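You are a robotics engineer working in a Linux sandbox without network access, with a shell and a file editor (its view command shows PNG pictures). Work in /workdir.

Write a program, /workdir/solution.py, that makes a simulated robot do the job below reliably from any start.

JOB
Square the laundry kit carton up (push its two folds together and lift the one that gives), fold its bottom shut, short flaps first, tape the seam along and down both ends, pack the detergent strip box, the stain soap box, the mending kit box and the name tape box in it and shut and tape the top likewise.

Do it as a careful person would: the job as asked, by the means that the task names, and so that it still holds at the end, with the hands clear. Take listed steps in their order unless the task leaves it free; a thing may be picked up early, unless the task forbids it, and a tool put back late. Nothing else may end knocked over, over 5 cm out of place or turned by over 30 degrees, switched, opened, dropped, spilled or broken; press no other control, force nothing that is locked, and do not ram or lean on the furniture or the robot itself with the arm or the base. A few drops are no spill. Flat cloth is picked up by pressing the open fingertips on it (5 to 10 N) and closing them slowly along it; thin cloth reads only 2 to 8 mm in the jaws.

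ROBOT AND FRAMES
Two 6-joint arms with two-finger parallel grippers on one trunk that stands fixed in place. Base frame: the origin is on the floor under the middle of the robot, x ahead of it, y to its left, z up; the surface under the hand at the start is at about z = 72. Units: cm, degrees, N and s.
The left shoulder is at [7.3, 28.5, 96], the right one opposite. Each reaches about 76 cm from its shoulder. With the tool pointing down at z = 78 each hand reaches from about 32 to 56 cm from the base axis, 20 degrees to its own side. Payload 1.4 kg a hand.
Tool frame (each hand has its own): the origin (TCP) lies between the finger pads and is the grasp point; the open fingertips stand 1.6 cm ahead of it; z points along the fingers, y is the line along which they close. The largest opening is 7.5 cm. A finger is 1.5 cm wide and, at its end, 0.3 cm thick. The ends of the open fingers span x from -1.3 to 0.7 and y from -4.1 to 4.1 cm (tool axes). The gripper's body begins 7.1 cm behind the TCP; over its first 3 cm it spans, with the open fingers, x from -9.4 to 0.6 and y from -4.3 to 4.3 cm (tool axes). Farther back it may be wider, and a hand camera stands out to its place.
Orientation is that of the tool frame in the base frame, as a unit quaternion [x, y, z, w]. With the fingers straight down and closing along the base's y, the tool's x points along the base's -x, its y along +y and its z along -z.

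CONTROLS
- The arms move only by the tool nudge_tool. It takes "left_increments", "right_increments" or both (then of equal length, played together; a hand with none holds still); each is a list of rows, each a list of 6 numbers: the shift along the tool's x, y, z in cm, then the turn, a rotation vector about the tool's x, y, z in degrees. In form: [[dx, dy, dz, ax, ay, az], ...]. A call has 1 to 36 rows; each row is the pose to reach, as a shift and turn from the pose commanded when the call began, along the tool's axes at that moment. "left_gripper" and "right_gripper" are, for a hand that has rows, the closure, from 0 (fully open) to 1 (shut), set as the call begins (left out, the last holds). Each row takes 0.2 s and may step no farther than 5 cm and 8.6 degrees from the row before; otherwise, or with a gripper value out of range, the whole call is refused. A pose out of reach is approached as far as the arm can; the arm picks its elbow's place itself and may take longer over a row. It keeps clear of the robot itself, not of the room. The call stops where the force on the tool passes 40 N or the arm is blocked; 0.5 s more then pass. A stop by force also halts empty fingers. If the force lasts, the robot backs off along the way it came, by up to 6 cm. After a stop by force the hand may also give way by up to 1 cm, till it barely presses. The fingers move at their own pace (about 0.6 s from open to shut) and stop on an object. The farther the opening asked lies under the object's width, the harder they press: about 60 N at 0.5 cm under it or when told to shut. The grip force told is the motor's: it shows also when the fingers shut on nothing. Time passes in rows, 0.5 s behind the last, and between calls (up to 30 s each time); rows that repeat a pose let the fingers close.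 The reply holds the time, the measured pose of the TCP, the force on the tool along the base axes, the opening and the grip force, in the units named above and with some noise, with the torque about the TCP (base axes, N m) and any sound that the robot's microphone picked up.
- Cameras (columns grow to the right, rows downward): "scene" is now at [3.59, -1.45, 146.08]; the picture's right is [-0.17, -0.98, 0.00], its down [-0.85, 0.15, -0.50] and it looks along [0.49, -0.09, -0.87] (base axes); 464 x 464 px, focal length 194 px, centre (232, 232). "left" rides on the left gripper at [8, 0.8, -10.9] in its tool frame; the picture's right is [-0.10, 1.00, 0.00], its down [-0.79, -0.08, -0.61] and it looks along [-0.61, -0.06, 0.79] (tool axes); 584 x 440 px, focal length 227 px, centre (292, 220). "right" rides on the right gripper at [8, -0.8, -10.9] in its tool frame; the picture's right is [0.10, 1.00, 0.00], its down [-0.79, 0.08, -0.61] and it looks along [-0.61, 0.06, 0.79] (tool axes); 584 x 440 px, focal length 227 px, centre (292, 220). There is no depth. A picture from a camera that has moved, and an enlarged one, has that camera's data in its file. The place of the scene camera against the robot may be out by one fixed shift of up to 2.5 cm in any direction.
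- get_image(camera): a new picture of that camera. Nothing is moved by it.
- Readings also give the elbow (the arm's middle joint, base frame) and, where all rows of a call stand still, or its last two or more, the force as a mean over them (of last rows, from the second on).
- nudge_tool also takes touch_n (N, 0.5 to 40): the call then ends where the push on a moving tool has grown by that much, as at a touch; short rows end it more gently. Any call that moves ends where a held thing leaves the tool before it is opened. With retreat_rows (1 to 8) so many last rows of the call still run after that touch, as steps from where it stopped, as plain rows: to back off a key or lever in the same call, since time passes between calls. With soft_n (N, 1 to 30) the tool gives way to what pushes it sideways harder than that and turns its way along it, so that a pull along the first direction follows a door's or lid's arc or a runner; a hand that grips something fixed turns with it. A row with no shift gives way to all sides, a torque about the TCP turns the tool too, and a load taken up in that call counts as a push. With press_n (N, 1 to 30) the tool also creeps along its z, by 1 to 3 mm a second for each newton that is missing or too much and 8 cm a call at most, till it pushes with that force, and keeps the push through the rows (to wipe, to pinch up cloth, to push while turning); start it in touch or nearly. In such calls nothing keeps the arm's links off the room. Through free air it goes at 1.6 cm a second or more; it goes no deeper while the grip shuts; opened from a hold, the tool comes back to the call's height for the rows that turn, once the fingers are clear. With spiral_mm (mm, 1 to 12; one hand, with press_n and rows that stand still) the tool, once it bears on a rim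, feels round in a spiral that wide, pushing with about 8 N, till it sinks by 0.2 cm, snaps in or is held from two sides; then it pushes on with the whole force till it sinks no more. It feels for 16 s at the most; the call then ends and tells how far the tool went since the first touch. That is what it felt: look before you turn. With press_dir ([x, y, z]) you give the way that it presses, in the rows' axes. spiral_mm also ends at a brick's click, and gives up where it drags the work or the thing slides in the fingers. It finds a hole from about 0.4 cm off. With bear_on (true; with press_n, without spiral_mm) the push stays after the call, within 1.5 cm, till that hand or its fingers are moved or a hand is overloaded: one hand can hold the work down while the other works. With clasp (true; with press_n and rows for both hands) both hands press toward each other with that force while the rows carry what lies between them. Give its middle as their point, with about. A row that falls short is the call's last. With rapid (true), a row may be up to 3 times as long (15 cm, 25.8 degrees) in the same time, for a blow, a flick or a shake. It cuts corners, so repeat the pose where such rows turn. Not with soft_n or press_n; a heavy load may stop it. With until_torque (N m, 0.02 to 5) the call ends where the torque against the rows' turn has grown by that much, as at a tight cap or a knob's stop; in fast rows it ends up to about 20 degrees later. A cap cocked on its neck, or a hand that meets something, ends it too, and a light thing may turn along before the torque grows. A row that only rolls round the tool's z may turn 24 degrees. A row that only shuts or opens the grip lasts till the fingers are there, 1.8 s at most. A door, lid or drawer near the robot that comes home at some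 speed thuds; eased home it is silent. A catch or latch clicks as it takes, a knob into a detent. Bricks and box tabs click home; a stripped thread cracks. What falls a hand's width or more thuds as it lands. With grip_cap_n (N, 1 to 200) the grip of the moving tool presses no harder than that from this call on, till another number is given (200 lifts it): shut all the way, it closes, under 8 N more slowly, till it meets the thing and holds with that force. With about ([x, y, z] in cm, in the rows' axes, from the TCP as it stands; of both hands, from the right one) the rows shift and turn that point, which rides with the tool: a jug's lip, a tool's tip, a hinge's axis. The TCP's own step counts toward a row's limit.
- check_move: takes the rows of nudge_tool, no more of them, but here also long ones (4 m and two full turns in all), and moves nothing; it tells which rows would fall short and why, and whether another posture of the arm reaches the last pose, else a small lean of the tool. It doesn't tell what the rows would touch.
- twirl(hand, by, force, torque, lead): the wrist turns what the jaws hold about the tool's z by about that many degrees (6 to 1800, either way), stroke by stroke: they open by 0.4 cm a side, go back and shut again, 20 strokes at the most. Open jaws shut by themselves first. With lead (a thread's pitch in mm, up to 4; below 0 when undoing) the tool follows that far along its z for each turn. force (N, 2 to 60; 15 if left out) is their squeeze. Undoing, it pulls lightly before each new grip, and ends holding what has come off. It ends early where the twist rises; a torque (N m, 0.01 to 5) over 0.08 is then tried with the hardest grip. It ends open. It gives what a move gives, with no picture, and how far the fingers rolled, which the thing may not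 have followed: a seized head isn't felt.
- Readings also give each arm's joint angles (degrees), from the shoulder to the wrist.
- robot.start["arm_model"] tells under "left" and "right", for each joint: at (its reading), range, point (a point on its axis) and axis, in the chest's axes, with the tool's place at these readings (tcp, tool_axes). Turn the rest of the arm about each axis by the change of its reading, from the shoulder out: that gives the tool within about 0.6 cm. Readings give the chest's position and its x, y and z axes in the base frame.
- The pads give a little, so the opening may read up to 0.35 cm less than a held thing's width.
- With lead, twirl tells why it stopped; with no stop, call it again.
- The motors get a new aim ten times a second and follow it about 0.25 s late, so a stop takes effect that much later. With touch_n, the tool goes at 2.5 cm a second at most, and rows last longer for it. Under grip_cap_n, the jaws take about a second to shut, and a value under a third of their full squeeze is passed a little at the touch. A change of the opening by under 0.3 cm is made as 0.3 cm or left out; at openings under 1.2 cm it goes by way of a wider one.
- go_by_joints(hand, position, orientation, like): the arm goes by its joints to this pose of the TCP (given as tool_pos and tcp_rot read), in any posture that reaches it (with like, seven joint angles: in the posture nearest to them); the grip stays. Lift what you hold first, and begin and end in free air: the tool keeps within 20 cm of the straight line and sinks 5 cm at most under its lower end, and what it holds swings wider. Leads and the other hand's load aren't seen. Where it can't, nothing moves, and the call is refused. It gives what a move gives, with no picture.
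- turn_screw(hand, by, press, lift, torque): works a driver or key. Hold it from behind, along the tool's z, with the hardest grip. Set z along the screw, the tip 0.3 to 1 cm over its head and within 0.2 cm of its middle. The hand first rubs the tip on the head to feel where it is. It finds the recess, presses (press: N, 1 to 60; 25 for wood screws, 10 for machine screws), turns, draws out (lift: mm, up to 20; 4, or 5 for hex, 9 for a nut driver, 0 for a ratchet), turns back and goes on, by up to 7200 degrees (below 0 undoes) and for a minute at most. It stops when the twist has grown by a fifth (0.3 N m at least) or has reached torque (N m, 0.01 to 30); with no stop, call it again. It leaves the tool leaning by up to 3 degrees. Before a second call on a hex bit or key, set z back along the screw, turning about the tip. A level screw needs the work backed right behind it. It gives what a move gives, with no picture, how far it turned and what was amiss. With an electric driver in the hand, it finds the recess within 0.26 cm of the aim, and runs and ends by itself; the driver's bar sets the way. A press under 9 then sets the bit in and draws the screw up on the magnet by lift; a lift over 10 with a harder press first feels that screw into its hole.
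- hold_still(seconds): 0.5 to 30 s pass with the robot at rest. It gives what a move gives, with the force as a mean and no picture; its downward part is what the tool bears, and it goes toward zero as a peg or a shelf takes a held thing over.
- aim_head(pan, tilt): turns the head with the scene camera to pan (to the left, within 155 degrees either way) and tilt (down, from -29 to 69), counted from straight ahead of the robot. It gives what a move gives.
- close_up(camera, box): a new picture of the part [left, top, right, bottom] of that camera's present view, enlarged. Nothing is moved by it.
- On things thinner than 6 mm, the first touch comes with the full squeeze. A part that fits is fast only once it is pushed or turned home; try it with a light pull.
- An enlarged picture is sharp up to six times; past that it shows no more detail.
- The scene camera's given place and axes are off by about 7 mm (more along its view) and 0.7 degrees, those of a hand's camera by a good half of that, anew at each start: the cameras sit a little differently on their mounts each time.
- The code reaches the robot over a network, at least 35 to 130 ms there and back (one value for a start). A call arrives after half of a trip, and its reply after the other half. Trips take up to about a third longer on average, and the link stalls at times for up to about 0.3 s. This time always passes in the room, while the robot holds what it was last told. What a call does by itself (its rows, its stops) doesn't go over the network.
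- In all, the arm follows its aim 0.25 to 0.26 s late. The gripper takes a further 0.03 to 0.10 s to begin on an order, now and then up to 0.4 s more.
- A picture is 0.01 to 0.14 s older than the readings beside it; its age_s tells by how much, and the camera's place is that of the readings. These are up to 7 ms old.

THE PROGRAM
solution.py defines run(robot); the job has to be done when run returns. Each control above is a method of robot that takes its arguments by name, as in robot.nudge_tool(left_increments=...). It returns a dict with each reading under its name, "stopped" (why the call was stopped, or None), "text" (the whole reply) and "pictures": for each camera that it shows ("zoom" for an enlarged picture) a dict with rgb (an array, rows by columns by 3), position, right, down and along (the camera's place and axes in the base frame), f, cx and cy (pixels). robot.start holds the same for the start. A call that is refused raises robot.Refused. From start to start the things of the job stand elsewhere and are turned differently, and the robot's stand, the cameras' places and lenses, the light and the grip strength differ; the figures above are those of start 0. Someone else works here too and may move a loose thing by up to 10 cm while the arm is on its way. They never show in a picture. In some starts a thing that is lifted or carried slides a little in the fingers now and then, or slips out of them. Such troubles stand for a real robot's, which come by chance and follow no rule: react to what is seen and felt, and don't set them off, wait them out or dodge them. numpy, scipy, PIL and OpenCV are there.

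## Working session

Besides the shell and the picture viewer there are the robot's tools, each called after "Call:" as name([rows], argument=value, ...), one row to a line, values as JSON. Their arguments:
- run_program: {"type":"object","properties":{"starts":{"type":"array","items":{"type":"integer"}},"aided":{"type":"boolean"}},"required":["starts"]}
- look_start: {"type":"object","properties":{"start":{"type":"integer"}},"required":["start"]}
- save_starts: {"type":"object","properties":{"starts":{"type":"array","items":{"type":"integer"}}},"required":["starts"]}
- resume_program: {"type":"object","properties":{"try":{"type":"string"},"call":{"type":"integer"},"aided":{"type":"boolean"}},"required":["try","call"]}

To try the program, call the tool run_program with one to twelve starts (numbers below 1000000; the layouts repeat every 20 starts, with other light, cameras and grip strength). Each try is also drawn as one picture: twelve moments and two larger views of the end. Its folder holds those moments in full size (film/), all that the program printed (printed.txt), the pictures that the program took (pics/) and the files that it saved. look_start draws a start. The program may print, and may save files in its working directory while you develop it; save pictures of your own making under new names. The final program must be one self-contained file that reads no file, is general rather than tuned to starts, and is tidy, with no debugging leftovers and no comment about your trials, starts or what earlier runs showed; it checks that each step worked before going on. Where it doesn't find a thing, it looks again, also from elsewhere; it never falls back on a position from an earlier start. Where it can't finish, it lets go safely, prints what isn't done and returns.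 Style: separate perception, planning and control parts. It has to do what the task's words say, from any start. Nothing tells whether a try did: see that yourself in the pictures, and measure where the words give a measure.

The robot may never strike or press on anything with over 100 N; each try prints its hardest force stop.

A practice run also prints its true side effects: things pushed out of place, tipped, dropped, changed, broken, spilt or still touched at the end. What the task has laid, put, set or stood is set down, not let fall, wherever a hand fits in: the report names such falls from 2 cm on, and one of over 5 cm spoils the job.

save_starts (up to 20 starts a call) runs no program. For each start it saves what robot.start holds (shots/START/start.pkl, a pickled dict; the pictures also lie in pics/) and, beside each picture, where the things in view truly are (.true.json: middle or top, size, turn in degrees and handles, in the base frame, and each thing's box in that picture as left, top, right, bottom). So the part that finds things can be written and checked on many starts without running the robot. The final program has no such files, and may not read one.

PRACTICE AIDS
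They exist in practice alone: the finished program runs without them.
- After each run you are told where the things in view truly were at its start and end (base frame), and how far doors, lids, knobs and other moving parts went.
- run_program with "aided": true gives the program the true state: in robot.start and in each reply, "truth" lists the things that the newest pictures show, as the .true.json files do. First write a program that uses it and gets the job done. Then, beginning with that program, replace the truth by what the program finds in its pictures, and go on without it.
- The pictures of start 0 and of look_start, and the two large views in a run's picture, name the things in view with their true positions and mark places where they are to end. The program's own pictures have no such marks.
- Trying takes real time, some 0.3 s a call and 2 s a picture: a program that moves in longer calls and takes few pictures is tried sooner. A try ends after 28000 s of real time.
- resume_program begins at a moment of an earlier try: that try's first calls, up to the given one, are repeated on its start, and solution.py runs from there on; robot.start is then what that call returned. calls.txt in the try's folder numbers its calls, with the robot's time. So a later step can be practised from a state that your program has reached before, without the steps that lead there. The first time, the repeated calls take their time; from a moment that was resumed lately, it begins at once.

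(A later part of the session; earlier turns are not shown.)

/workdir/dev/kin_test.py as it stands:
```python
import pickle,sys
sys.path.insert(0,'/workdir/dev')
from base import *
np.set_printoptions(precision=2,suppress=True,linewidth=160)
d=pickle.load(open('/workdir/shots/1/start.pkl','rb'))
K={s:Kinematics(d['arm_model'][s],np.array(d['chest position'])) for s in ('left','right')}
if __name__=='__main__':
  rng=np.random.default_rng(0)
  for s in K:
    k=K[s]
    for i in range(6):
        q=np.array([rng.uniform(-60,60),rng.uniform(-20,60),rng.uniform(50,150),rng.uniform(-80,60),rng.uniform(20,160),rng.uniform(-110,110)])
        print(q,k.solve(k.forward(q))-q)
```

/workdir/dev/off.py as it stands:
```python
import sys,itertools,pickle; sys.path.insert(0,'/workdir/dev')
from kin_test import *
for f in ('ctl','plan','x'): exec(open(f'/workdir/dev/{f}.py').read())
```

```bash
cd /workdir; cat lib/f_cell.py lib/dbg.py
```

```text
# ======================================================================================
# The work cell: where things are, looking at them and moving among them
# ======================================================================================

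class Cell(Rig):
    """The robot together with what it knows of its surroundings."""

    def __init__(self, robot):
        super().__init__(robot)
        self.board, self.carton, self.gun, self.packets = None, None, None, {}
        self.margin = 4.0
        self.scene_error = np.zeros(6)
        self.lenses = {'scene': View(robot.start['pictures']['scene'])}
        for side, arm in self.arms.items():
            far_off = shifted(arm.pose, 200 * Z)
            own = limbs(arm.balls() + [0, 0, 200, 0])[:3]
            self.lenses[side] = View(robot.start['pictures'][side], own, far_off @ arm.mount)

    # ---- planning

    def loose(self, but=()):
        return [thing for thing in (self.carton, self.gun, *self.packets.values())
                if thing is not None and not any(thing is skipped for skipped in but)]

    def obstacles(self, but=()):
        return fences(self.board.foot, self.margin) + [
            Cluster(placed(thing.foot, Gun.BALLS)) if isinstance(thing, Gun) else Block(*thing.bounds())
            for thing in self.loose(but)]

    def ranked(self, side, options, way, opening=0.0, but=(), touch=(), avoid=(), load=None):
        arm = self.arms[side]
        return choose(arm.kin, options, way, opening, self.obstacles(but) + list(avoid), touch, arm.load if load is None else load)

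    def plan(self, side, options, way, least=-0.5, **limits):
        """The option for which the poses `way(*option)` leave one arm the most room."""
        _, left, choice, _ = self.ranked(side, options, way, **limits)[0]
        if left < least:
            raise Failed(f'the {side} arm has no room for its next move')
        return choice

    def rank_both(self, left, right, opening=0.0, **limits):
        """The room left and the best options for two arms at once; each is given as (options, way)."""
        ranked = [self.ranked(side, *task, opening=opening, **limits) for side, task in (('left', left), ('right', right))]
        return choose_pair([self.left.kin, self.right.kin], ranked, opening)

    def plan_both(self, left, right, least=-0.5, **limits):
        left, *choices = self.rank_both(left, right, **limits)
        if left < least:
            raise Failed('the arms have no room for their next move')
        return choices

    # ---- moving

    def go(self, side, goal, opening=None, but=(), **options):
        """Take one hand to a pose through free air."""
        arm = self.arms[side]
        width = arm.width if opening is None else max(opening, arm.width)
        for _ in range(3):
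            self.settle(side)
            start, end = arm.kin.solve(arm.aim), arm.kin.solve(goal)
            if arm.kin.margin(end) < -3:
                raise Failed(f'the {side} hand cannot reach where it is needed')
            avoid = self.obstacles(but) + [Block(self.board.foot, [60, 60, 0.01]), Cluster(self.other(side).balls())]
            postures, left = route(arm.kin, arm.q if np.isnan(start).any() else start, end, width, avoid, arm.load)
            needed = arm.kin.balls(np.linspace(arm.q, end, 5), width, arm.load)
            if (left < 0.5 or avoid[-1].distance(needed[-1]) < 1) and self.make_way(self.other(side).side, needed):
                continue
            if not self.follow(side, postures, goal, grip=None if opening is None else {side: opening}, **options):
                return
            self.move(**{side: shifted(arm.pose, 3 * Z)}, speed=8)
        raise Failed(f'the {side} arm is blocked')

    def go_both(self, left, right, opening=None, **options):
        """Take both hands to their poses, together if the straight ways are free."""
        goals = {'left': left, 'right': right}
        for side in goals:
            self.settle(side)
        ways = {side: np.linspace(arm.kin.solve(arm.aim), arm.kin.solve(goals[side]), 24) for side, arm in self.arms.items()}
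        balls = {side: arm.kin.balls(ways[side], OPEN, arm.load) for side, arm in self.arms.items()}
        rooms = [room(arm.kin, ways[side], OPEN, self.obstacles(), load=arm.load) for side, arm in self.arms.items()]
        if all(r.min() > min(2.5, r[0] - 0.3, r[-1] - 0.3) for r in rooms + [apart(balls['left'], balls['right']) - 1]):
            n = max(2, int(max(np.abs(way[-1] - way[0]).max() for way in ways.values()) / 5.5) + 2)
            rows = {side: list(arm.kin.forward(np.linspace(ways[side][0], ways[side][-1], n)[1:-1])) + [goals[side]]
                    for side, arm in self.arms.items()}
            grip = None if opening is None else dict.fromkeys(self.arms, opening)
            if not self.move(**rows, **{'speed': 22, 'spin': 42, 'grip': grip, **options}):
                return
        first = max(self.arms, key=lambda side: apart(balls[side][-1], self.other(side).balls()))
        for side in (first, self.other(first).side):
            self.go(side, goals[side], opening, **options)

    def make_way(self, side, balls, wanted=5.0):
        """Move an idle arm off the space that the other one needs; True if it moved."""
        arm, needed = self.arms[side], Cluster(np.reshape(balls, (-1, 4)))
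        if arm.busy or needed.distance(arm.balls()) > wanted - 1:
            return False
        chance = np.random.default_rng(2)
        q = chance.uniform([-60, -45, 50, 10, 55, -60], [60, 30, 135, 78, 125, 60], (1500, 6))
        q[:, 0] += arm.kin.STRAIGHT[0] + 20 * arm.way * -arm.kin.signs[0]
        avoid = self.obstacles() + [Cluster(self.other(side).balls())]
        free = room(arm.kin, q, arm.width, avoid, load=arm.load)
        q, free = q[free > 2], free[free > 2]
        if not len(q):
            return False
        merit = np.minimum(needed.distance(arm.kin.balls(q, arm.width, arm.load)), wanted + 2) + np.minimum(free, 4)
        best = q[np.argmax(merit - 0.02 * np.abs(q - arm.q).sum(1))]
        return not self.follow(side, route(arm.kin, arm.q, best, arm.width, avoid, arm.load)[0], arm.kin.forward(best))

    # ---- looking

    def view_of(self, camera, picture):
        robot = []
        for side, arm in self.arms.items():
            balls = arm.balls()
            robot += limbs(balls)[:3 if side == camera else None] + ([] if arm.load is None else [balls[-len(arm.load):]])
        if camera == 'scene':
            view = View(picture, robot, corrected(camera_pose(picture), self.scene_error))
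        else:
            view = View(picture, robot, self.arms[camera].pose @ self.arms[camera].mount)
            view.posture = self.arms[camera].q
        view.camera = camera
        return view

    def view(self, camera):
        return self.view_of(camera, self.call('get_image', camera=camera)['pictures'][camera])

    def overview(self, points, spare=6.0):
        """The part of the scene camera's picture round some points, enlarged; None if they lie outside it."""
        lens = self.lenses['scene']
        pixels = lens.project(points, corrected(lens.T, self.scene_error))
        low, high = pixels.min(0), pixels.max(0)
        half = min(max((high - low).max() / 2 + spare * lens.scale(points.mean(0)), 45), lens.size.min() / 2)
        middle = np.clip((low + high) / 2, half, lens.size - half)
        if np.abs(middle - (low + high) / 2).max() > half:
            return None
        box = [int(n) for n in (*(middle - half), *(middle + half))]
        return self.view_of('scene', self.call('close_up', camera='scene', box=box)['pictures']['zoom'])

    def glance(self, shape, spare=6.0):
        """Views of a shape from where the cameras are now."""
        points = shape.corners()
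        views = [self.overview(points, spare)]
        for side, arm in self.arms.items():
            lens = self.lenses[side]
            if lens.look_up(lens.clear, lens.project(points, arm.pose @ arm.mount)).mean() > 0.25:
                views.append(self.view(side))
        return [view for view in views if view is not None]

    def vantage(self, side, points, unlike=(), avoid=(), **where):
        """A pose from which a hand sees the points, near its present one and unlike the given postures."""
        arm = self.arms[side]
        q, merit = vantages(arm.kin, arm.mount, self.lenses[side], points, self.obstacles() + list(avoid), **where)
        if not len(q):
            return None
        merit -= 0.004 * np.abs(q - arm.q).sum(1)
        for taken in unlike:
            merit -= 4 * np.exp(-np.sum(((q - taken) / [22, 30, 30, 30, 22, 45]) ** 2, 1))
        return arm.kin.forward(q[np.argmax(merit)])

    def look_from(self, side, points, **where):
        other = self.other(side)
        T = self.vantage(side, points, avoid=[Cluster(other.balls() + [0, 0, 0, 1])], **where)
        if T is None:
            self.make_way(other.side, np.column_stack([points + 15 * Z, np.full(len(points), 10)]))
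            T = self.vantage(side, points, avoid=[Cluster(other.balls())], **where)
        if T is not None:
            self.go(side, T, OPEN if self.arms[side].load is None else None, hold=2)
        return self.view(side)

    def back_off(self, shape, elsewhere=False):
        """Take both hands to where they see a shape and do not hide it from the scene camera."""
        T, half = shape.bounds()
        points, eye = apply(T, CORNERS * (half + [2, 2, 0])), self.lenses['scene'].T[:3, 3]
        sight = Cluster(np.array([[*(T[:3, 3] * (1 - s) + eye * s), 9 * (1 - s)] for s in np.linspace(0.15, 0.8, 8)]))
        goals, avoid = {}, [sight]
        for side in ('right', 'left'):
            arm = self.arms[side]
            goal = self.vantage(side, points, [arm.q] * elsewhere, avoid, near=30, far=52, steep=45)
            goals[side] = arm.aim if goal is None else goal
            avoid.append(Cluster(arm.kin.balls(arm.kin.solve(goals[side]), OPEN) + [0, 0, 0, 1]))
        self.go_both(**goals, opening=OPEN, hold=2)

    def watch(self, shape, elsewhere=False):
        self.back_off(shape, elsewhere)
        return self.glance(shape, 10)

    def patch(self, x, y, half_x, half_y, height=0.0):
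        """Points over a part of the board."""
        return apply(self.board.foot, [[x + i * half_x, y + j * half_y, height] for i in (-1, 0, 1) for j in (-1, 0, 1)])

    def find_carton(self, expected, span=5.0, turn=12.0, **doubts):
        """Look at the carton, from more places if need be, and fit it; returns the views."""
        self.carton, views = expected, []
        for attempt in range(3):
            views += self.watch(expected, elsewhere=attempt > 0)
            found, rating = fitted(expected, views, span + 5 * attempt, turn + 15 * attempt, self.loose([expected]), **doubts)
            if rating > 0.5:
                self.carton = found
                return views
        raise Failed('the carton is not seen as it should be')

    # ---- the first survey

    def survey(self):
        """Find the board and the things on it, and calibrate the arms and cameras on them."""
        views = [self.view_of(camera, picture) for camera, picture in self.robot.start['pictures'].items()]
        carton = search(Carton(36, -12, 70, 'lying', spread=2), views, (22, 16), 50, 3, 2.5)[0]
        carton = search(carton, views, 4, 8, 1.5, 2)[0]
        board = search(Board(carton['x'], carton['y'], carton['yaw'] - 90), views, (8, 0), 24, 2, 2, [carton])[0]
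        self.board, self.carton = board, Carton(carton['x'], carton['y'], carton['yaw'], 'stilts')
        self.gun = Gun(*apply(board.foot, [3, -33, 0])[:2], board['yaw'])
        views = []
        for side, places in (('right', ((0, 0, 14, 20), (0, 0, 12, 18), (0, 6, 14, 18), (0, -8, 14, 16), (0, -26, 15, 18))),
                             ('left', ((0, 0, 14, 20), (0, 0, 12, 18), (0, -3, 14, 18), (0, 12, 14, 16), (2, 30, 16, 16)))):
            for place in places:
                if side == 'right' and not views:
                    self.make_way('left', np.column_stack([self.patch(-6, -6, 8, 10, 25), np.full(9, 8)]))
                taken = [view.posture for view in views if view.camera == side]
                views.append(self.look_from(side, self.patch(*place), unlike=taken, near=28, far=48))
        self.board, self.carton = self.calibrate(board, carton, views)
        self.margin = 0.0
        self.back_off(self.carton)
        self.calibrate_scene()
        self.gun = None
        views.append(self.view('scene'))
        self.gun = self.find(Gun(*apply(self.board.foot, [3, -30, 0])[:2], self.board['yaw']), 'right', (12, 14), 45, views)
        for name in Packet.KINDS:
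            guess = Packet(*apply(self.board.foot, [3, 30, 0])[:2], self.board['yaw'], name)
            self.packets[name] = self.find(guess, 'left', (22, 18), 90, views[-3:])

    def find(self, guess, side, span, turn, views):
        """Find a thing in some views or, failing that, in fresh ones of one hand."""
        others = [thing for thing in self.loose() if thing.COLOURS != guess.COLOURS]
        found, best = guess, 0.0
        for attempt in range(4):
            fit, rating = fitted(guess, views, span, turn, others)
            if rating > best:
                found, best = fit, rating
            if best > 0.5 or (attempt and best > 0.35):
                return found
            wide = guess.foot @ pose(p=[0, 0, 1]), np.append(np.broadcast_to(span, 2) * 0.7, 1)
            points = apply(wide[0], CORNERS * wide[1]) if attempt % 2 or best < 0.2 else found.corners()
            taken = [view.posture for view in views if view.camera == side]
            views = views[-2:] + [self.look_from(side, points, unlike=taken, near=24, far=44)]
        raise Failed(f'the {getattr(guess, "name", "tape gun")} is not found')

    def calibrate(self, board, carton, views):
        """Fit the joints' offsets, the cameras' mounts, the board and the carton to many views at once."""
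        place = dict(x=5, y=5, yaw=8)
        spreads = np.tile([1.2, 1.5, 1.5, 3, 2, 2, 0.25, 0.25, 0.25, 0.3, 0.3, 0.3], 2)
        for _ in range(2):
            carton = search(carton, views, 12, 20, 2, 2)[0]
        board = search(board, views, (6, 8), 10, 1.5, 2, [carton])[0]
        for slack, reaches in ((4, (24, 20, 16, 12, 9, 6, 4)), (1, (12, 8, 6, 4, 3)), (1, (5, 3, 2, 2))):
            if slack == 1:
                board = search(board, views, (0, 20), 0, 0.5, 0.5, [carton])[0]
            for view in views:
                points, axes, _ = self.arms[view.camera].kin.chain(view.posture)
                view.coupling = np.zeros((6, 24))
                own = view.coupling[:, :12] if view.camera == 'left' else view.coupling[:, 12:]
                own[:3, :6], own[3:, :6] = np.radians(np.cross(axes, view.T[:3, 3] - points)).T, axes.T
                own[:3, 6:9] = own[3:, 9:] = view.T[:3, :3]
                view.doubt = np.array([0.1, 0.1, 0.1, 0.25, 0.25, 0.25]) * slack
            (board, carton), common, _ = refine([board, carton], [place, place], views, reaches, common=spreads)
            for arm, own in zip((self.left, self.right), common.reshape(2, 12)):
                arm.calibrate(own[:6], pose(spun(own[9:]), own[6:9]))
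                for view in views:
                    if view.camera == arm.side:
                        view.posture = view.posture + own[:6]
                        view.T = arm.kin.forward(view.posture) @ arm.mount
            spreads = spreads * 0.4
        for view in views:
            view.doubt = View.DOUBT
        return board, carton

    def calibrate_scene(self):
        """Find how far the scene camera is off, from where it sees the board and the flat carton."""
        view = self.overview(self.carton.corners(), 25)
        seen = search(search(self.carton, [view], 6, 4, 1.2, 1.5)[0], [view], 1.2, 2, 0.4, 0.8)[0]
        guess = np.append(self.carton.foot[:3, 3] - seen.foot[:3, 3], [0, 0, 0])
        view.doubt = np.array([1.5, 1.5, 1.5, 0.7, 0.7, 0.7])
        self.scene_error = refine([self.board, self.carton], [{}, {}], [view], (10, 8, 6, 4, 3, 2), errors=guess)[2][0]


# ---- development aids (not part of the final program)
import pickle, time
np.set_printoptions(precision=2, suppress=True, linewidth=170)
_call, _play = Rig.call, Rig.play
Rig.n = 0; Rig.VERBOSE = False
def call(self, name, **kw):
    self.n += 1
    r = _call(self, name, **kw)
    self.truth = {t['name'].replace('laundry kit carton', 'c'): t for t in r.get('truth') or []} or getattr(self, 'truth', {})
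    return r
def play(self, rows, grip, options):
    for side, way in rows.items():
        k = self.arms[side].kin; q = k.solve(np.array(way)); m = k.margin(q)
        if m.min() < 1.1: print('!! limit', side, q[m.argmin()].round())
    why = _play(self, rows, grip, options)
    if self.VERBOSE or (why and 'touch_n' not in options):
        s = f"#{self.n}"
        for side in rows:
            a = self.arms[side]
            F = inv(getattr(self, 'ref', np.eye(4))); pt = getattr(self, 'point', {}).get(side, TIP); f = lambda v: ','.join(f'{x:.1f}' for x in v)
            s += f" {side[0].upper()} p={f(apply(F @ a.pose, pt))} c={f(apply(F @ a.aim, pt))} F={','.join(f'{x:.0f}' for x in F[:3, :3] @ a.force)}" + (f" w={a.width}" if a.width > .1 else '')
        s += ''.join(f" {n.split()[1][0].upper()}{n.split()[2][0]}={t['now']:.0f}" for n, t in sorted(self.truth.items()) if 'now' in t and (n == 'c left wall' and abs(t['now'] - 90) > 1.5 or n.endswith('flap') and abs(t['now']) > 3 and abs(t['now'] - 90) > 2))
        C = true_frame(self) if getattr(self, 'body', 0) else None
        if C is not None and self.body == 2: s += f" C={f(apply(F, C[:3, 3])[:2])}/{wrapped(heading(F[:3, :3] @ C[:3, 1]), 180):.0f}" + (f" tilt={math.degrees(math.acos(min(1, abs(C[2, 0])))):.0f}" if abs(C[2, 0]) < .999 else '')
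        elif C is not None: s += f" C={f(C[:3, 3])} top={f(C[:3, 0])} tilt={math.degrees(math.asin(C[2, 0])):.0f} seam={wrapped(heading(C[:3, 1]), 180):.0f}/{math.degrees(math.asin(C[2, 1])):.0f}"
        print(s, self.reply.get('heard', ''), ('STOP ' + why[8:70]) if why else '')
    return why
Rig.call, Rig.play = call, play
_view_of = Cell.view_of
def view_of(self, camera, picture):
    v = _view_of(self, camera, picture); v.n = self.n
    name = f'v{self.n:03d}{camera[0]}'
    cv2.imwrite(name + '.png', v.rgb[..., ::-1])
    pickle.dump(dict(pic={k: x for k, x in picture.items() if k != 'rgb'}, T=v.T, clear=np.packbits(v.clear), cam=camera, truth=getattr(self, 'truth', {}), board=self.board and self.board.values,
                     carton=self.carton and (self.carton.values, self.carton.stance), posture=getattr(v, 'posture', None), tag=getattr(self, 'tag', '')), open(name + '.pkl', 'wb'))
    return v
Cell.view_of = view_of
SKIP = ('robot', 'lenses', 'reply', 'saved')
def flat(o):
    if isinstance(o, (Shape, Arm, Kinematics)): return ('obj', type(o).__name__, flat(o.__dict__))
    if isinstance(o, dict): return {k: flat(v) for k, v in o.items()}
    return o
def unflat(o):
    if isinstance(o, tuple) and len(o) == 3 and isinstance(o[0], str) and o[0] == 'obj':
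        x = object.__new__(globals()[o[1]]); x.__dict__.update(unflat(o[2])); return x
    if isinstance(o, dict): return {k: unflat(v) for k, v in o.items()}
    return o
def mark(self, tag=''):
    self.saved = getattr(self, 'saved', {})
    self.saved[self.n] = pickle.dumps(flat({k: v for k, v in self.__dict__.items() if k not in SKIP + ('left', 'right')}))
    pickle.dump(self.saved, open('state.pkl', 'wb'))
def resumed(cls, robot):
    import glob, os
    best = []
    for f in [f for f in sorted(glob.glob('/workdir/runs/*/state.pkl'))[::-1] if int(f.split('/')[3].split('_')[0]) >= 75][:200]:
        for n, b in pickle.load(open(f, 'rb')).items():
            arms = pickle.loads(b)['arms']
            best.append((round(sum(np.abs(a[2]['q'] - a[2]['offsets'] - np.array(robot.start[s + '_joint angles'])[Kinematics.USED]).sum() for s, a in arms.items()), 1), len(best), os.path.dirname(f), n))
    miss, _, d, n = min(best); print('resumed', d[-11:], n, miss)
    class R: start = pickle.load(open(f'/workdir/shots/1/start.pkl', 'rb'))
    g = cls(R); g.robot = robot; g.saved = pickle.load(open(d + '/state.pkl', 'rb'))
    g.__dict__.update(unflat(pickle.loads(g.saved[n]))); g.left, g.right = g.arms['left'], g.arms['right']
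    for a in g.arms.values(): a.kin.range[2, 0] = Kinematics.STRETCHED + a.offsets[2]; a.__dict__.setdefault('astray', False)
    if 'left_tool_pos' in robot.start: g.reply = robot.start
    return g
Cell.mark = mark
def true_frame(g):
    loc = {'front': [0, 0, -7.67], 'back': [0, 0, 7.67], 'left': [0, 11.15, 0], 'right': [0, -11.15, 0]}
    a, b = [], []
    for n, t in g.truth.items():
        w = n.split()
        if n == 'c': a.append(loc['front']); b.append(t['centre'])
        elif w[0] == 'c' and w[-1] == 'wall': a.append(loc[w[1]]); b.append(t['centre'])
        elif w[0] == 'c' and w[-1] == 'flap':
            h = (5.05 if w[1] in ('front', 'back') else 4.65) * (1 if w[2] == 'top' else -1)
            a.append(np.add(loc[w[1]], [h, 0, 0])); b.append(t['pivot'])
    if len(a) < 3 or abs(g.truth.get('c left wall', {'now': 90})['now'] - 90) > 20: return None
    a, b = np.array(a, float), np.array(b, float)
    R = Rotation.align_vectors(b - b.mean(0), a - a.mean(0))[0].as_matrix()
    return pose(R, b.mean(0) - R @ a.mean(0))
def show(g, tag=''):
    C = true_frame(g); s = f"#{g.n} t={g.reply['t']:.0f} {tag}"
    if C is not None:
        s += f" true{C[:3, 3].round(1)} seam{wrapped(heading(C[:3, 1]), 180):.0f} top{C[:3, 0].round(2)}"
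    for n, t in sorted(g.truth.items()):
        w = n.split()
        if 'now' in t and (n in ('c left wall', 'c right wall') or (w[-1] == 'flap' and abs(t['now']) > 1.5)): s += f" {w[1][0].upper()}{w[2][0]}={t['now']:.0f}"
    if g.carton: s += f" | {g.carton.frame[:3, 3].round(1)} {wrapped(g.carton['yaw'], 180):.0f} " + ' '.join(f'{k}={v:.0f}' for k, v in list(g.carton.values.items())[3:] if abs(v) > 1.5 and v != 90)
    print(s)
Cell.show = show
_fitted = fitted
def fitted(shape, views, *a, **k):
    r = _fitted(shape, views, *a, **k)
    if r[1] < 0.62 or Rig.VERBOSE: print('  fit', getattr(shape, 'name', type(shape).__name__)[:6], round(r[1], 2), len(views))
    return r
_ranked, _choose_pair = Cell.ranked, choose_pair
def plan(self, side, options, way, least=-0.5, **limits):
    _, left, choice, _ = self.ranked(side, options, way, **limits)[0]
    if left < 1 or Rig.VERBOSE: print('  plan', way.__qualname__.split('.')[1], side, round(left, 1), choice)
    if left < least: raise Failed(f'the {side} arm has no room for its next move')
    return choice
def choose_pair(*a, **k):
    r = _choose_pair(*a, **k)
    if r[0] < 1 or Rig.VERBOSE: print('  pair', round(r[0], 1), r[1:])
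    return r
Cell.plan = plan
def steps(g, *names):
    for name in names:
        try: (getattr(g, name) if isinstance(name, str) else name)()
        except Failed as e: print('FAILED', e); g.show(); return False
        g.show(name if isinstance(name, str) else ''); g.mark()
    return True
_move = Rig.move
Rig.SPLIT = False
def move(self, left=None, right=None, **k):
    n = max(len(w) if isinstance(w, list) else 1 for w in (left, right))
    if not Rig.SPLIT or n == 1 or k.get('speed') == 22: return _move(self, left, right, **k)
    for i in range(n):
        why = _move(self, *(w[min(i, len(w) - 1)] if isinstance(w, list) else w for w in (left, right)), **{**k, 'hold': k.get('hold', 0) * (i == n - 1)})
        if why: return why
Rig.move = move
```

```bash
cd /workdir; cat lib/g_square.py lib/h_turn.py; cat dry.py off.py; ls dev runs | head -200
```

```text
# ======================================================================================
# Skills
# ======================================================================================

LYING_X = 39.0
WORK_PLACE = np.array([36.5, -9.0])


class Squaring(Cell):
    """Opening the flat carton into a square tube."""
    FACE = np.array([-0.3, 0.95, -0.6])

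    def square_up(self):
        for attempt in range(7):
            if self.carton['spread'] < 60 and not self.raise_fold(26 + 2 * min(attempt, 3)):
                self.find_tube(self.carton, 10, 15)
                continue
            self.overfold(min(10 + 7 * attempt, 30))
            if self.carton['spread'] > 86 - attempt:
                return
        raise Failed('the carton is not squared up')

    def floor_wall(self):
        """A frame under the wall that the tube lies on, x along the tube and y to the left."""
        return self.carton.foot @ pose(rot(Z, -90), [7.5 * cos(self.carton['spread']), 0, 0])

    def find_tube(self, expected, span, turn):
        self.carton = expected
        floor = self.floor_wall()[:3, 3]
        views = self.watch(expected)
        tubes = [self.tube_on(floor, expected['yaw'], spread) for spread in (2, 20, 40, 60, 76, 90, 104)]
        tubes = [search(tube, views, (span, 4), turn, 1.6)[0] for tube in tubes]
        best = max(tubes, key=lambda tube: quality(tube, views, 0.8))
        best = scan(fitted(best, views, 2, 4)[0], 'spread', best['spread'] + np.arange(-8, 9, 2), views)
        self.carton, rating = fitted(best.changed(spread=max(best['spread'], 2)), views, 1, 2, spread=4)
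        if rating < 0.5:
            self.find_carton(best, spread=10)

    @staticmethod
    def tube_on(floor, yaw, spread):
        x, y, _ = floor - rot(Z, yaw) @ X * 7.5 * cos(spread)
        return Carton(x, y, yaw, 'lying', spread=spread)

    def raise_fold(self, push):
        """Push the folds together and lift the right one till the walls stand; False if it did not give."""
        B, yaw, spread = self.floor_wall(), self.carton['yaw'], self.carton['spread']
        inward, standing = B[:3, 1], self.tube_on(B[:3, 3], yaw, 90)
        ahead, aside, _ = apply(inv(B), self.board.foot[:3, 3])
        outward, drift = np.clip((LYING_X - B[0, 3]) / B[0, 0], 0, max(0.0, ahead + 7)), min(0.0, aside + 1.5)
        first = spread if spread > 9 else 0.0

        def left(turn, lean, angle=0.0, y=11.3, z=0.0, force=0.0, down=0.0):
            T = B @ tip_at(rot(X, -np.interp(angle, (35, 85), (13, 33))) @ tool_down(turn, lean), [0, y, z])
            return self.left.kin.straining(T, -force * inward - down * Z)

        def right(turn, lean, angle=0.0, radius=15.3, z=0.0, force=0.0):
            R = rot(X, 12 - 0.05 * angle) @ tool_down(turn, lean + 0.1 * angle)
            T = B @ tip_at(R, [0, -11 - radius * cos(angle), z + radius * sin(angle)])
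            return self.right.kin.straining(T, force * inward)

        def give_up():
            self.move(*([shifted(arm.pose, up * Z + 1.5 * arm.way * inward) for up in (0.5, 7)] for arm in self.arms.values()), speed=8)
            return False

        l = self.plan('left', variants((0, 12), (10, 0, 20, 30)), lambda *c: [left(*c, 85), left(*c, 85, 12.3, 5)],
                      but=self.loose(), touch=[Block(*standing.bounds())], least=-1.5)
        r = self.plan('right', variants((0, -12, -25), (15, 8, 0, -6)), lambda *c: [right(*c, 0, 16.5), right(*c), right(*c, 90, 14)],
                      but=[self.carton], least=-1.5)
        finger = np.vstack([placed(left(*l, angle, 13), hand_balls(0)) for angle in (0, 85)])
        if any(Block(*packet.bounds()).distance(finger) < 0.3 for packet in self.packets.values()):
            self.go('left', shifted(left(*l, 0, 10.8), 7 * Z), 0.0)
            self.move(left=[left(*l, 0, y, z) for y, z in ((10.8, 1.7), (13, 1.4), (16, 1.2), (12.3, 3))], speed=5)
        self.go_both(left(*l, first, 12.3, 5), right(*r, first, 16.8, 5), 0.0)
        self.servo(left(*l, first, 12.3, 2), right(*r, first, 16.8, 0 if first else 2), tries=2, speed=8)
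        floors = [0.0, 0.0]
        for i, arm in enumerate((self.left,) if first else (self.left, self.right)):
            self.move(**{arm.side: shifted(arm.aim, -4 * Z)}, speed=2, touch_n=8)
            floors[i] = max(arm.tip[2] - BOARD_Z, -0.8)
        zl, zr = floors
        if max(floors) > 1.0:
            return give_up()
        self.move(left(*l, first, 12.3, zl, 0, 2), right(*r, first, 16.5, zr + 0.2), speed=3, hold=1)
        self.move(left(*l, first, 11.3, zl, 3, 3), right(*r, first, 15.3, zr + 0.3, 3), speed=3, hold=1)
        squeezes = (10, 0.3, 2, 0), (10, 0.3, 2, outward), (push, 0.3, 4, 0), (push, 2.7, 4, 0)
        for force, lift, down, slide in () if first else squeezes:
            B = B @ pose(p=slide * X)
            self.carton = self.tube_on(B[:3, 3], yaw, 2)
            stopped = self.move(left(*l, 0, 11.3, zl, force, down), right(*r, 0, 15.3, zr + lift, force), speed=4 if lift < 1 else 2, hold=1)
            if stopped or min(self.left.force @ inward, -self.right.force @ inward) < 0.5 * force:
                return give_up()
        arc = [step for step in ((18, 15.2, 14), (28, 15, 10), (40, 14.7, 7), (55, 14.4, 4), (70, 14.1, 2), (85, 13.5, 1)) if step[0] > first]
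        if self.move([left(*l, angle, 11.3, zl + 0.003 * angle, max(force, 2), 2) for angle, _, force in arc],
                     [right(*r, angle, radius, zr + 0.2, force) for angle, radius, force in arc], speed=5):
            return give_up()
        self.move([left(*l, 85, 11.3 + y, zl + 0.7, 3) for y in (0, drift)], [shifted(self.right.aim, y * inward) for y in (0, drift)], speed=4)
        self.carton = self.tube_on(apply(B, [0, drift, 0]), yaw, 85)
        self.left.busy = True
        return True

    def overfold(self, seconds, angle=146):
        """Lean the walls past the square, so that they spring back to it."""
        B = self.floor_wall()

        def right(yaw, lean, tilt, a, radius=14.3):
            R = rot(X, -tilt) @ tool_down(yaw, lean)
            return B @ tip_at(R, [0, -10.8 - radius * cos(a), radius * sin(a)], self.FACE)

        r = self.plan('right', variants((0, 15, -15), (28, 20, 36, 12), (25, 18, 10)),
                      lambda *c: [right(*c, a) for a in (70, 102, angle)], but=self.loose(), least=-1.5)
        if self.left.busy:
            self.left.busy = False
            self.move(right=right(*r, 102, 14.6), speed=4, spin=20)
            self.move(left=[shifted(self.left.aim, apply(B, v) - B[:3, 3]) for v in ([0, 3, 3], [0, 18, 13])], speed=10)
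        else:
            self.go('right', right(*r, 62, 19), 0.0)
            self.move(right=[right(*r, 72, 14.8), right(*r, 102, 14.6)], speed=6)
        self.make_way('left', self.right.kin.balls(self.right.kin.solve(np.array([right(*r, a) for a in (110, angle)]))), 4)
        self.move(right=[right(*r, a) for a in (112, 125)], speed=5)
        self.move(right=[right(*r, a) for a in (138, angle + 8)], speed=2.5, touch_n=10)
        self.wait(seconds)
        self.move(right=[right(*r, a, 14.5) for a in (125, 110, 95, 85)] + [right(*r[:2], 10, 70, 17)], speed=6)
        self.move(right=shifted(self.right.aim, 5 * Z - 4 * B[:3, 1]))
        self.find_tube(self.tube_on(B[:3, 3], self.carton['yaw'], 90), 8, 10)


class Pinch:
    """One of two fingertips that carry the carton between them.

    `stages` lists the carton's motion so far and the hand's turn (a rotation vector), which it follows in part."""

    def __init__(self, arm, point, normal, stages, height):
        self.arm, self.point, self.normal, self.stages, self.height = arm, point, normal, stages, height
        self.toward = heading(-stages[len(stages) // 2][0][:3, :3] @ normal)
        self.azimuth = heading(point - [*arm.kin.base, 0])

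    def pose(self, yaw, lean, veer, share, stage=0, out=0.0, up=0.0, force=0.0):
        motion, turn = self.stages[stage]
        normal = motion[:3, :3] @ self.normal
        R = spun(share * turn * Z) @ spun(turn * (1, 1, 0)) @ leant(self.azimuth + yaw, lean, self.toward + veer)
        T = tip_at(R, apply(motion, self.point) + normal * (bulge(R, -normal, self.height) + out) + up * Z)
        return self.arm.kin.straining(T, -force * normal) if force else T

    def task(self, leans, veers, shares):
        options, last = [], len(self.stages) - 1
        for cost, choice in variants((0, 30, -30, 60, -60, 90, -90), leans, veers, shares):
            off = [apply(self.pose(*choice, k), TIP) - apply(self.stages[k][0], self.point) for k in (0, last)]
            options.append((0.5 * cost + 2.5 * max(0.0, np.linalg.norm(off, axis=1).max() - 0.9), choice))
        return options, lambda *c: [self.pose(*c, 0, 3, 5), *(self.pose(*c, k) for k in range(0, last + 1, 2)), self.pose(*c, last, 3, 5)]


HANGING = 35.0  # the tube's tilt when it hangs from a hinge of its roof


class Turning(Squaring):
    """Moving the carton about, standing it up and turning it over."""

    def clearance(self, carton):
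        """How far a carton would be from the other things, the platform and from overhanging the board."""
        T, half = carton.bounds()
        grid = np.array(list(itertools.product(np.linspace(-1, 1, 7), np.linspace(-1, 1, 7), (-0.95, -0.3, 0.4, 1))))
        balls = np.column_stack([apply(T, grid * half), np.zeros(len(grid))])
        over = np.abs(apply(inv(self.board.foot), balls[:, :3])[:, 0]).max() - 16.5
        return min(4.0 - over, *(obstacle.distance(balls) for obstacle in [PLATFORM, *self.obstacles([self.carton])]))

    def work_place(self):
        """Where the carton is worked on: within reach of both arms, with room to spin it."""
        def merit(place):
            spinning = min(self.clearance(Carton(*place, yaw, 'stilts')) for yaw in range(0, 180, 30))
            return min(spinning, 3.0) - 0.12 * np.linalg.norm((place - WORK_PLACE) * (2, 1))

        return max((apply(self.board.foot, [x, y, 0])[:2] for x in np.linspace(-3, 3, 5) for y in np.linspace(-10, 10, 9)), key=merit)

    def leftward(self, point):
        """The direction in which two hands best face each other across a point."""
        return unit(unit([*(self.left.kin.base - point[:2]), 0]) - unit([*(self.right.kin.base - point[:2]), 0]))

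    def plan_carry(self, points, stages, height, *options):
        """The room left, and both hands' pinches with their choices, for taking two opposite points through stages."""
        normal = unit(points[0] - points[1])
        way = 1 if (stages[len(stages) // 2][0][:3, :3] @ normal) @ self.leftward(points.mean(0)) > 0 else -1
        pinches = [Pinch(arm, point, sign * normal, stages, height)
                   for arm, point, sign in zip(self.arms.values(), points[::way], (way, -way))]
        left, *choices = self.rank_both(*(pinch.task(*options) for pinch in pinches), but=[self.carton])
        return left, pinches, choices

    def carry(self, pinches, choices, squeeze):
        """Close two fingertips on the carton, take it through their stages and let go."""
        def poses(*where):
            return [pinch.pose(*choice, *where) for pinch, choice in zip(pinches, choices)]

        last = len(pinches[0].stages) - 1
        self.go_both(*poses(0, 3, 5), 0.0)
        self.move(*poses(0, 2.5), speed=10)
        self.servo(*poses(0, 0.8), tries=1, speed=6)
        self.move(*poses(0, 0, 0, squeeze), speed=4, hold=1)
        ways = zip(*(poses(k, 0, 0, squeeze) for k in range(1, last + 1)))
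        if self.move(*map(list, ways), speed=6, spin=22, hold=2):
            away = unit(self.left.tip - self.right.tip)
            self.move(*([shifted(arm.pose, 3 * arm.way * away + up * Z) for up in (0, 5)] for arm in self.arms.values()), speed=8)
        else:
            self.move(*poses(last, 1.5), speed=4)
            self.move(*poses(last, 3, 5), speed=12)

    def plan_shift(self, start, goal):
        """The best plan for carrying the standing carton from start to goal."""
        turn, plans = goal['yaw'] - start['yaw'], []
        stages = [(level(*(start.foot[:2, 3] * (1 - s) + goal.foot[:2, 3] * s), start['yaw'] + turn * s, BOARD_Z + up) @ inv(start.foot),
                   Z * turn * (s - 0.5)) for s, up in zip((0, 0.02, 0.25, 0.5, 0.75, 0.98, 1), (0, 0.7, 0.7, 0.7, 0.7, 0.7, 0))]
        rise = start.bounds()[1][2] * 2 - start.rim
        for axis in (0, 1):
            normal = start.foot[:3, axis]
            if abs(stages[3][0][:3, :3] @ normal @ self.leftward(goal.foot[:3, 3])) > 0.45:
                points = start.foot[:3, 3] + (start.rim - 3) * Z + np.outer((1, -1), normal * HALF[axis])
                plans.append(self.plan_carry(points, stages, 3 + rise, (38, 28, 50), (0, 30, -30), (0.6, 0.9, 0.3)))
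        return max(plans, key=lambda plan: plan[0], default=(-99, None, None))

    def shift_to(self, x, y, yaw, within=(2.5, 9.0)):
        """Carry the standing carton to a place, stage by stage; `yaw` less the present one is the whole turn."""
        for _ in range(6):
            start = self.carton
            turn = yaw - start['yaw']
            if math.dist((x, y), (start['x'], start['y'])) < within[0] and abs(turn) < within[1]:
                return
            whole = 1 / math.ceil(max(abs(turn), 1) / 100)
            for share in (whole, 0.7 * whole, 0.45 * whole):
                step = start.changed(x=x, y=y, yaw=start['yaw'] + share * turn)
                left, pinches, choices = self.plan_shift(start, step)
                if left > 0:
                    break
            else:
                raise Failed('the hands cannot shift the carton')
            self.carry(pinches, choices, 5.0)
            self.find_carton(step, 5, 20)
        raise Failed('the carton does not get to its place')

    def plan_tipping(self, toward, place, turn, pinch, reach, height, roll=56.0):
        """A plan for tipping the carton toward a heading so that it ends at a place, turned a little.

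        It tips about the foot edge `reach` ahead of its middle; `pinch` is how far ahead of that middle and how high
        the short walls are held, and `height` how high its middle stands."""
        start = level(self.carton['x'], self.carton['y'], toward, BOARD_Z)
        edge, middle, stages = np.array([reach, 0, 0]), np.array([0, 0, height]), []
        down = level(*place, toward + turn, BOARD_Z) @ pose(p=[-height, 0, 0])
        landing = apply(down, rot(Y, roll) @ (middle - edge))
        for angle, s, up in ((0, 0, 0), (0.15 * roll, 0.1, 0.6), (0.4 * roll, 0.3, 1), (0.7 * roll, 0.6, 1), (roll, 1, 1),
                             (roll, 1, -0.2), (0.7 * roll + 27, 1, -0.3), (0.35 * roll + 58, 1, -0.3), (90, 1, -0.1)):
            R = rot(Z, toward + turn * s) @ rot(Y, angle)
            foot = down[:3, 3] if s == 1 else apply(start, middle) * (1 - s) + landing * s - R @ (middle - edge)
            motion = pose(R, [*foot[:2], BOARD_Z + up]) @ pose(p=-edge) @ inv(start)
            stages.append((motion, R[:, 1] * (min(angle, roll) - roll / 2) + Z * turn * (s - 0.5)))
        points = apply(start, [[pinch[0], side * HALF[0], pinch[1]] for side in (1, -1)])
        return self.plan_carry(points, stages, 12, (55, 45, 65, 35), (0, 20, -20, 40, -40), (0.6,))

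    def raising(self, place, toward):
        """The poses of the lying tube's middle as it is lifted by its near end, swung round and pivoted upright."""
        lying, reach = self.carton, WALL + FLAP

        def tilted(edge, yaw, tilt, up=0.0):
            return level(*edge, yaw, BOARD_Z + up) @ pose(rot(Y, tilt)) @ pose(p=[-reach, 0, HALF[1]])

        yaw, edge = lying['yaw'] - 90, place - HALF[1] * rot(Z, toward)[:2, 0]
        start = tilted(lying.foot[:2, 3] + reach * rot(Z, yaw)[:2, 0], yaw, 0)
        hanging, stages = tilted(edge, toward, HANGING, 1.5), [start]
        for s, tilt, up in ((0, 16, 0), (0, HANGING, 1.5), (0.33, HANGING, 1.5), (0.67, HANGING, 1.5)):
            T = tilted((0, 0), yaw + wrapped(toward - yaw) * s, tilt, up)
            T[:2, 3] = start[:2, 3] * (1 - s) + hanging[:2, 3] * s
            stages.append(T)
        return stages + [hanging] + [tilted(edge, toward, tilt) for tilt in np.linspace(HANGING, 90, 7)]

    def stand_up(self, place):
        """Take the lying tube by the roof's near flap, let it hang, and pivot it upright on its far end."""
        lying, plans = self.carton, []
        stages = {toward: self.raising(place, toward) for toward in (-80, -72, -90, 70, 80)}
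        hull = np.array(list(itertools.product(np.linspace(-1, 1, 9), np.linspace(-1, 1, 5), (-1, 1)))) * [WALL + FLAP, *HALF]
        hulls = {toward: np.column_stack([np.vstack([apply(T, hull) for T in way]), np.zeros(len(way) * len(hull))])
                 for toward, way in stages.items()}
        free = {toward: min(obstacle.distance(balls) for obstacle in [PLATFORM, *self.obstacles([lying])]) for toward, balls in hulls.items()}

        def way(along, veer, roll, bend, toward):
            z, y = rot(Z, veer) @ X, Z * roll
            grip = pose(np.column_stack([np.cross(y, z), y, z]), [-WALL - FLAP + 2.4, along, HALF[1] - PLY])
            start, bends = stages[toward][0], [bend, bend - 6] + [24] * 5 + [22, 20, 17, 14, 11, 8]
            bent = start @ shifted(turned(grip, Y, bend, grip[:3, 3]), 0.8 * Z)
            held = [T @ turned(grip, Y, angle, [-WALL, 0, HALF[1]]) for T, angle in zip(stages[toward], bends)]
            return [shifted(bent, -4.5 * start[:3, 0] + 3.5 * Z), bent, *held, shifted(held[-1], 4 * Z)]

        for side, arm in self.arms.items():
            options = variants(np.array([3, 0, 5.5, -3]) * arm.way, np.array([35, 50, 20, 62, 0]) * -arm.way, (1, -1), (30, 37, 44), stages)
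            options = [(0.5 * cost + 0.03 * choice[3] + max(0.0, 2 - free[choice[4]]), choice) for cost, choice in options]
            plans.append((*self.ranked(side, options, way, 5.0, but=[lying])[0][:3], side))
        _, left, choice, side = max(plans, key=lambda plan: plan[0])
        print('  stand', side, round(left, 1), np.array(choice), round(free[choice[4]], 1))
        if left < -0.5:
            raise Failed('no hand can stand the carton up')
        arm, poses = self.arms[side], way(*choice)
        self.make_way(self.other(side).side, np.vstack([*arm.kin.balls(arm.kin.solve(np.array(poses)), OPEN), hulls[choice[4]][::3]]))
        self.go(side, poses[0], 5.0)
        self.move(**{side: [shifted(poses[1], -2.5 * stages[choice[4]][0][:3, 0]), poses[1]]}, speed=8)
        self.move(**{side: poses[2]}, speed=3, grip={side: 0.0}, hold=2)
        self.move(**{side: poses[3:8]}, speed=8, spin=25, hold=3)
        self.move(**{side: shifted(poses[8], -2.5 * Z)}, speed=1.5, touch_n=4)
        low = np.clip(arm.aim[2, 3] - poses[8][2, 3], -2.5, 1.0) - 0.15
        self.move(**{side: [shifted(T, low * Z * k) for T, k in zip(poses[9:-1], (1, 1, 0.9, 0.7, 0.4, 0))]}, speed=5)
        self.move(**{side: shifted(arm.aim, -2 * Z)}, speed=2, touch_n=4)
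        self.move(**{side: arm.aim}, grip={side: 4.0}, hold=3)
        self.move(**{side: shifted(arm.aim, 7 * Z)}, speed=10)
        self.find_carton(Carton(*place, choice[4] - 90, 'stilts'), 6, 20, spread=6)
exec(open('/workdir/off.py').read())
for f in sorted(glob.glob('/workdir/lib/[g-m]_*.py')): exec(open(f).read())
def layout(s,cls):
    class R: start=pickle.load(open(f'/workdir/shots/{s}/start.pkl','rb'))
    T={}
    for k in (s,s+20):
      for f in glob.glob(f'/workdir/shots/{k}/pics/*.true.json'):
        j=json.load(open(f)); j=j if isinstance(j,list) else j.get('things',j)
        for t in j: T[t['name']]=t
    g=cls(R); b=T['black work board']; g.board=Board(*b['centre'][:2],b['yaw']+90); g.margin=0
    g.gun=Gun(*apply(g.board.foot,[4.05,-32.05,0])[:2],g.board['yaw'])
    g.packets={n:Packet(*T[n]['centre'][:2],T[n]['yaw'],n) for n in Packet.KINDS if n in T}
    x,y,_=apply(g.board.foot,[-1,1,0]); g.carton=Carton(x,y,g.board['yaw']+90,'lying')
    return g
import pickle,sys,glob,json,time,os
for f in ('a_','b_','c_','d_','e_','f_'): exec(open(glob.glob(f'/workdir/lib/{f}*.py')[0]).read())
np.set_printoptions(precision=2,suppress=True,linewidth=170)
_d=pickle.load(open('/workdir/shots/1/start.pkl','rb'))
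K={s:Kinematics(_d['arm_model'][s],np.array(_d['chest position'])) for s in ('left','right')}
def load(name):
    d=pickle.load(open(name+'.pkl','rb')); d['pic']['rgb']=cv2.imread(name+'.png')[...,::-1]
    v=View(d['pic'],(),d['T']); v.clear=np.unpackbits(d['clear'])[:v.clear.size].reshape(v.clear.shape); v.d=d; v.camera=d['cam']; v.posture=d['posture']; return v
def draw(v,shapes,T=None,scale=1):
    im=v.rgb.copy(); im[v.clear==0]=im[v.clear==0]//2+np.array([60,0,60],np.uint8); old=v.T
    im=cv2.resize(im,None,fx=scale,fy=scale,interpolation=cv2.INTER_CUBIC)
    if T is not None: v.T=T
    for i,s in enumerate(shapes):
        l=Outline(s,v,shapes[:i]+shapes[i+1:])
        for p in l.pixels: cv2.circle(im,tuple(int(x) for x in ((p+.5)*scale-.5)*16),20,(0,255,0),-1,cv2.LINE_AA,4)
    v.T=old; return im
def sheet(ims,cols,out='/workdir/v/m.png'):
    h=max(i.shape[0] for i in ims); w=max(i.shape[1] for i in ims); M=np.zeros((h*((len(ims)+cols-1)//cols),w*cols,3),np.uint8)
    for j,i in enumerate(ims): M[h*(j//cols):h*(j//cols)+i.shape[0],w*(j%cols):w*(j%cols)+i.shape[1]]=i
    cv2.imwrite(out,M[...,::-1])
dev:
base.py
camerr.py
ctl.py
e1.py
e10.py
e11.py
e12.py
e13.py
e14.py
e15.py
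e16.py
e17.py
e18.py
e19.py
e2.py
e20.py
e21.py
e22.py
e23.py
e24.py
e25.py
e26.py
e3.py
e4.py
e5.py
e6.py
e7.py
e8.py
e9.py
fl.py
h_turn_old.py
kin_test.py
off.py
plan.py
rect.py
s_flip.py
s_half.py
s_hold.py
s_obs.py
s_p2.py
s_pinch.py
s_short.py
s_stage.py
s_stiff.py
s_tape.py
s_tape2.py
sq.py
tools.py
tp.py
x.py
y.py

runs:
002_start1
003_start4
004_start4
005_start4
006_start2
007_start6
008_start8
009_start12
010_start12
011_start12
012_start12
013_start12
014_start19
015_start14
016_start14
017_start14
018_start14
019_start14
020_start14
021_start14
022_start14
023_start14
024_start14
025_start14
026_start18
027_start18
028_start18
029_start18
030_start18
031_start18
032_start18
033_start18
034_start18
035_start18
036_start18
037_start17
037_start19
038_start18
039_start18
040_start18
041_start18
042_start18
043_start18
044_start18
045_start18
046_start18
047_start18
048_start18
049_start18
050_start18
051_start18
052_start18
053_start18
054_start18
055_start18
056_start18
057_start18
058_start18
059_start18
060_start18
061_start18
062_start18
064_start22
064_start23
064_start39
065_start22
065_start29
065_start38
066_start25
066_start33
066_start38
067_start24
067_start29
067_start36
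068_start21
068_start23
068_start38
069_start23
070_start21
071_start21
071_start26
071_start34
072_start21
072_start26
072_start34
073_start34
074_start34
075_start21
075_start33
076_start21
077_start21
077_start24
077_start37
078_start37
079_start37
080_start21
081_start37
082_start37
083_start37
084_start37
085_start21
```

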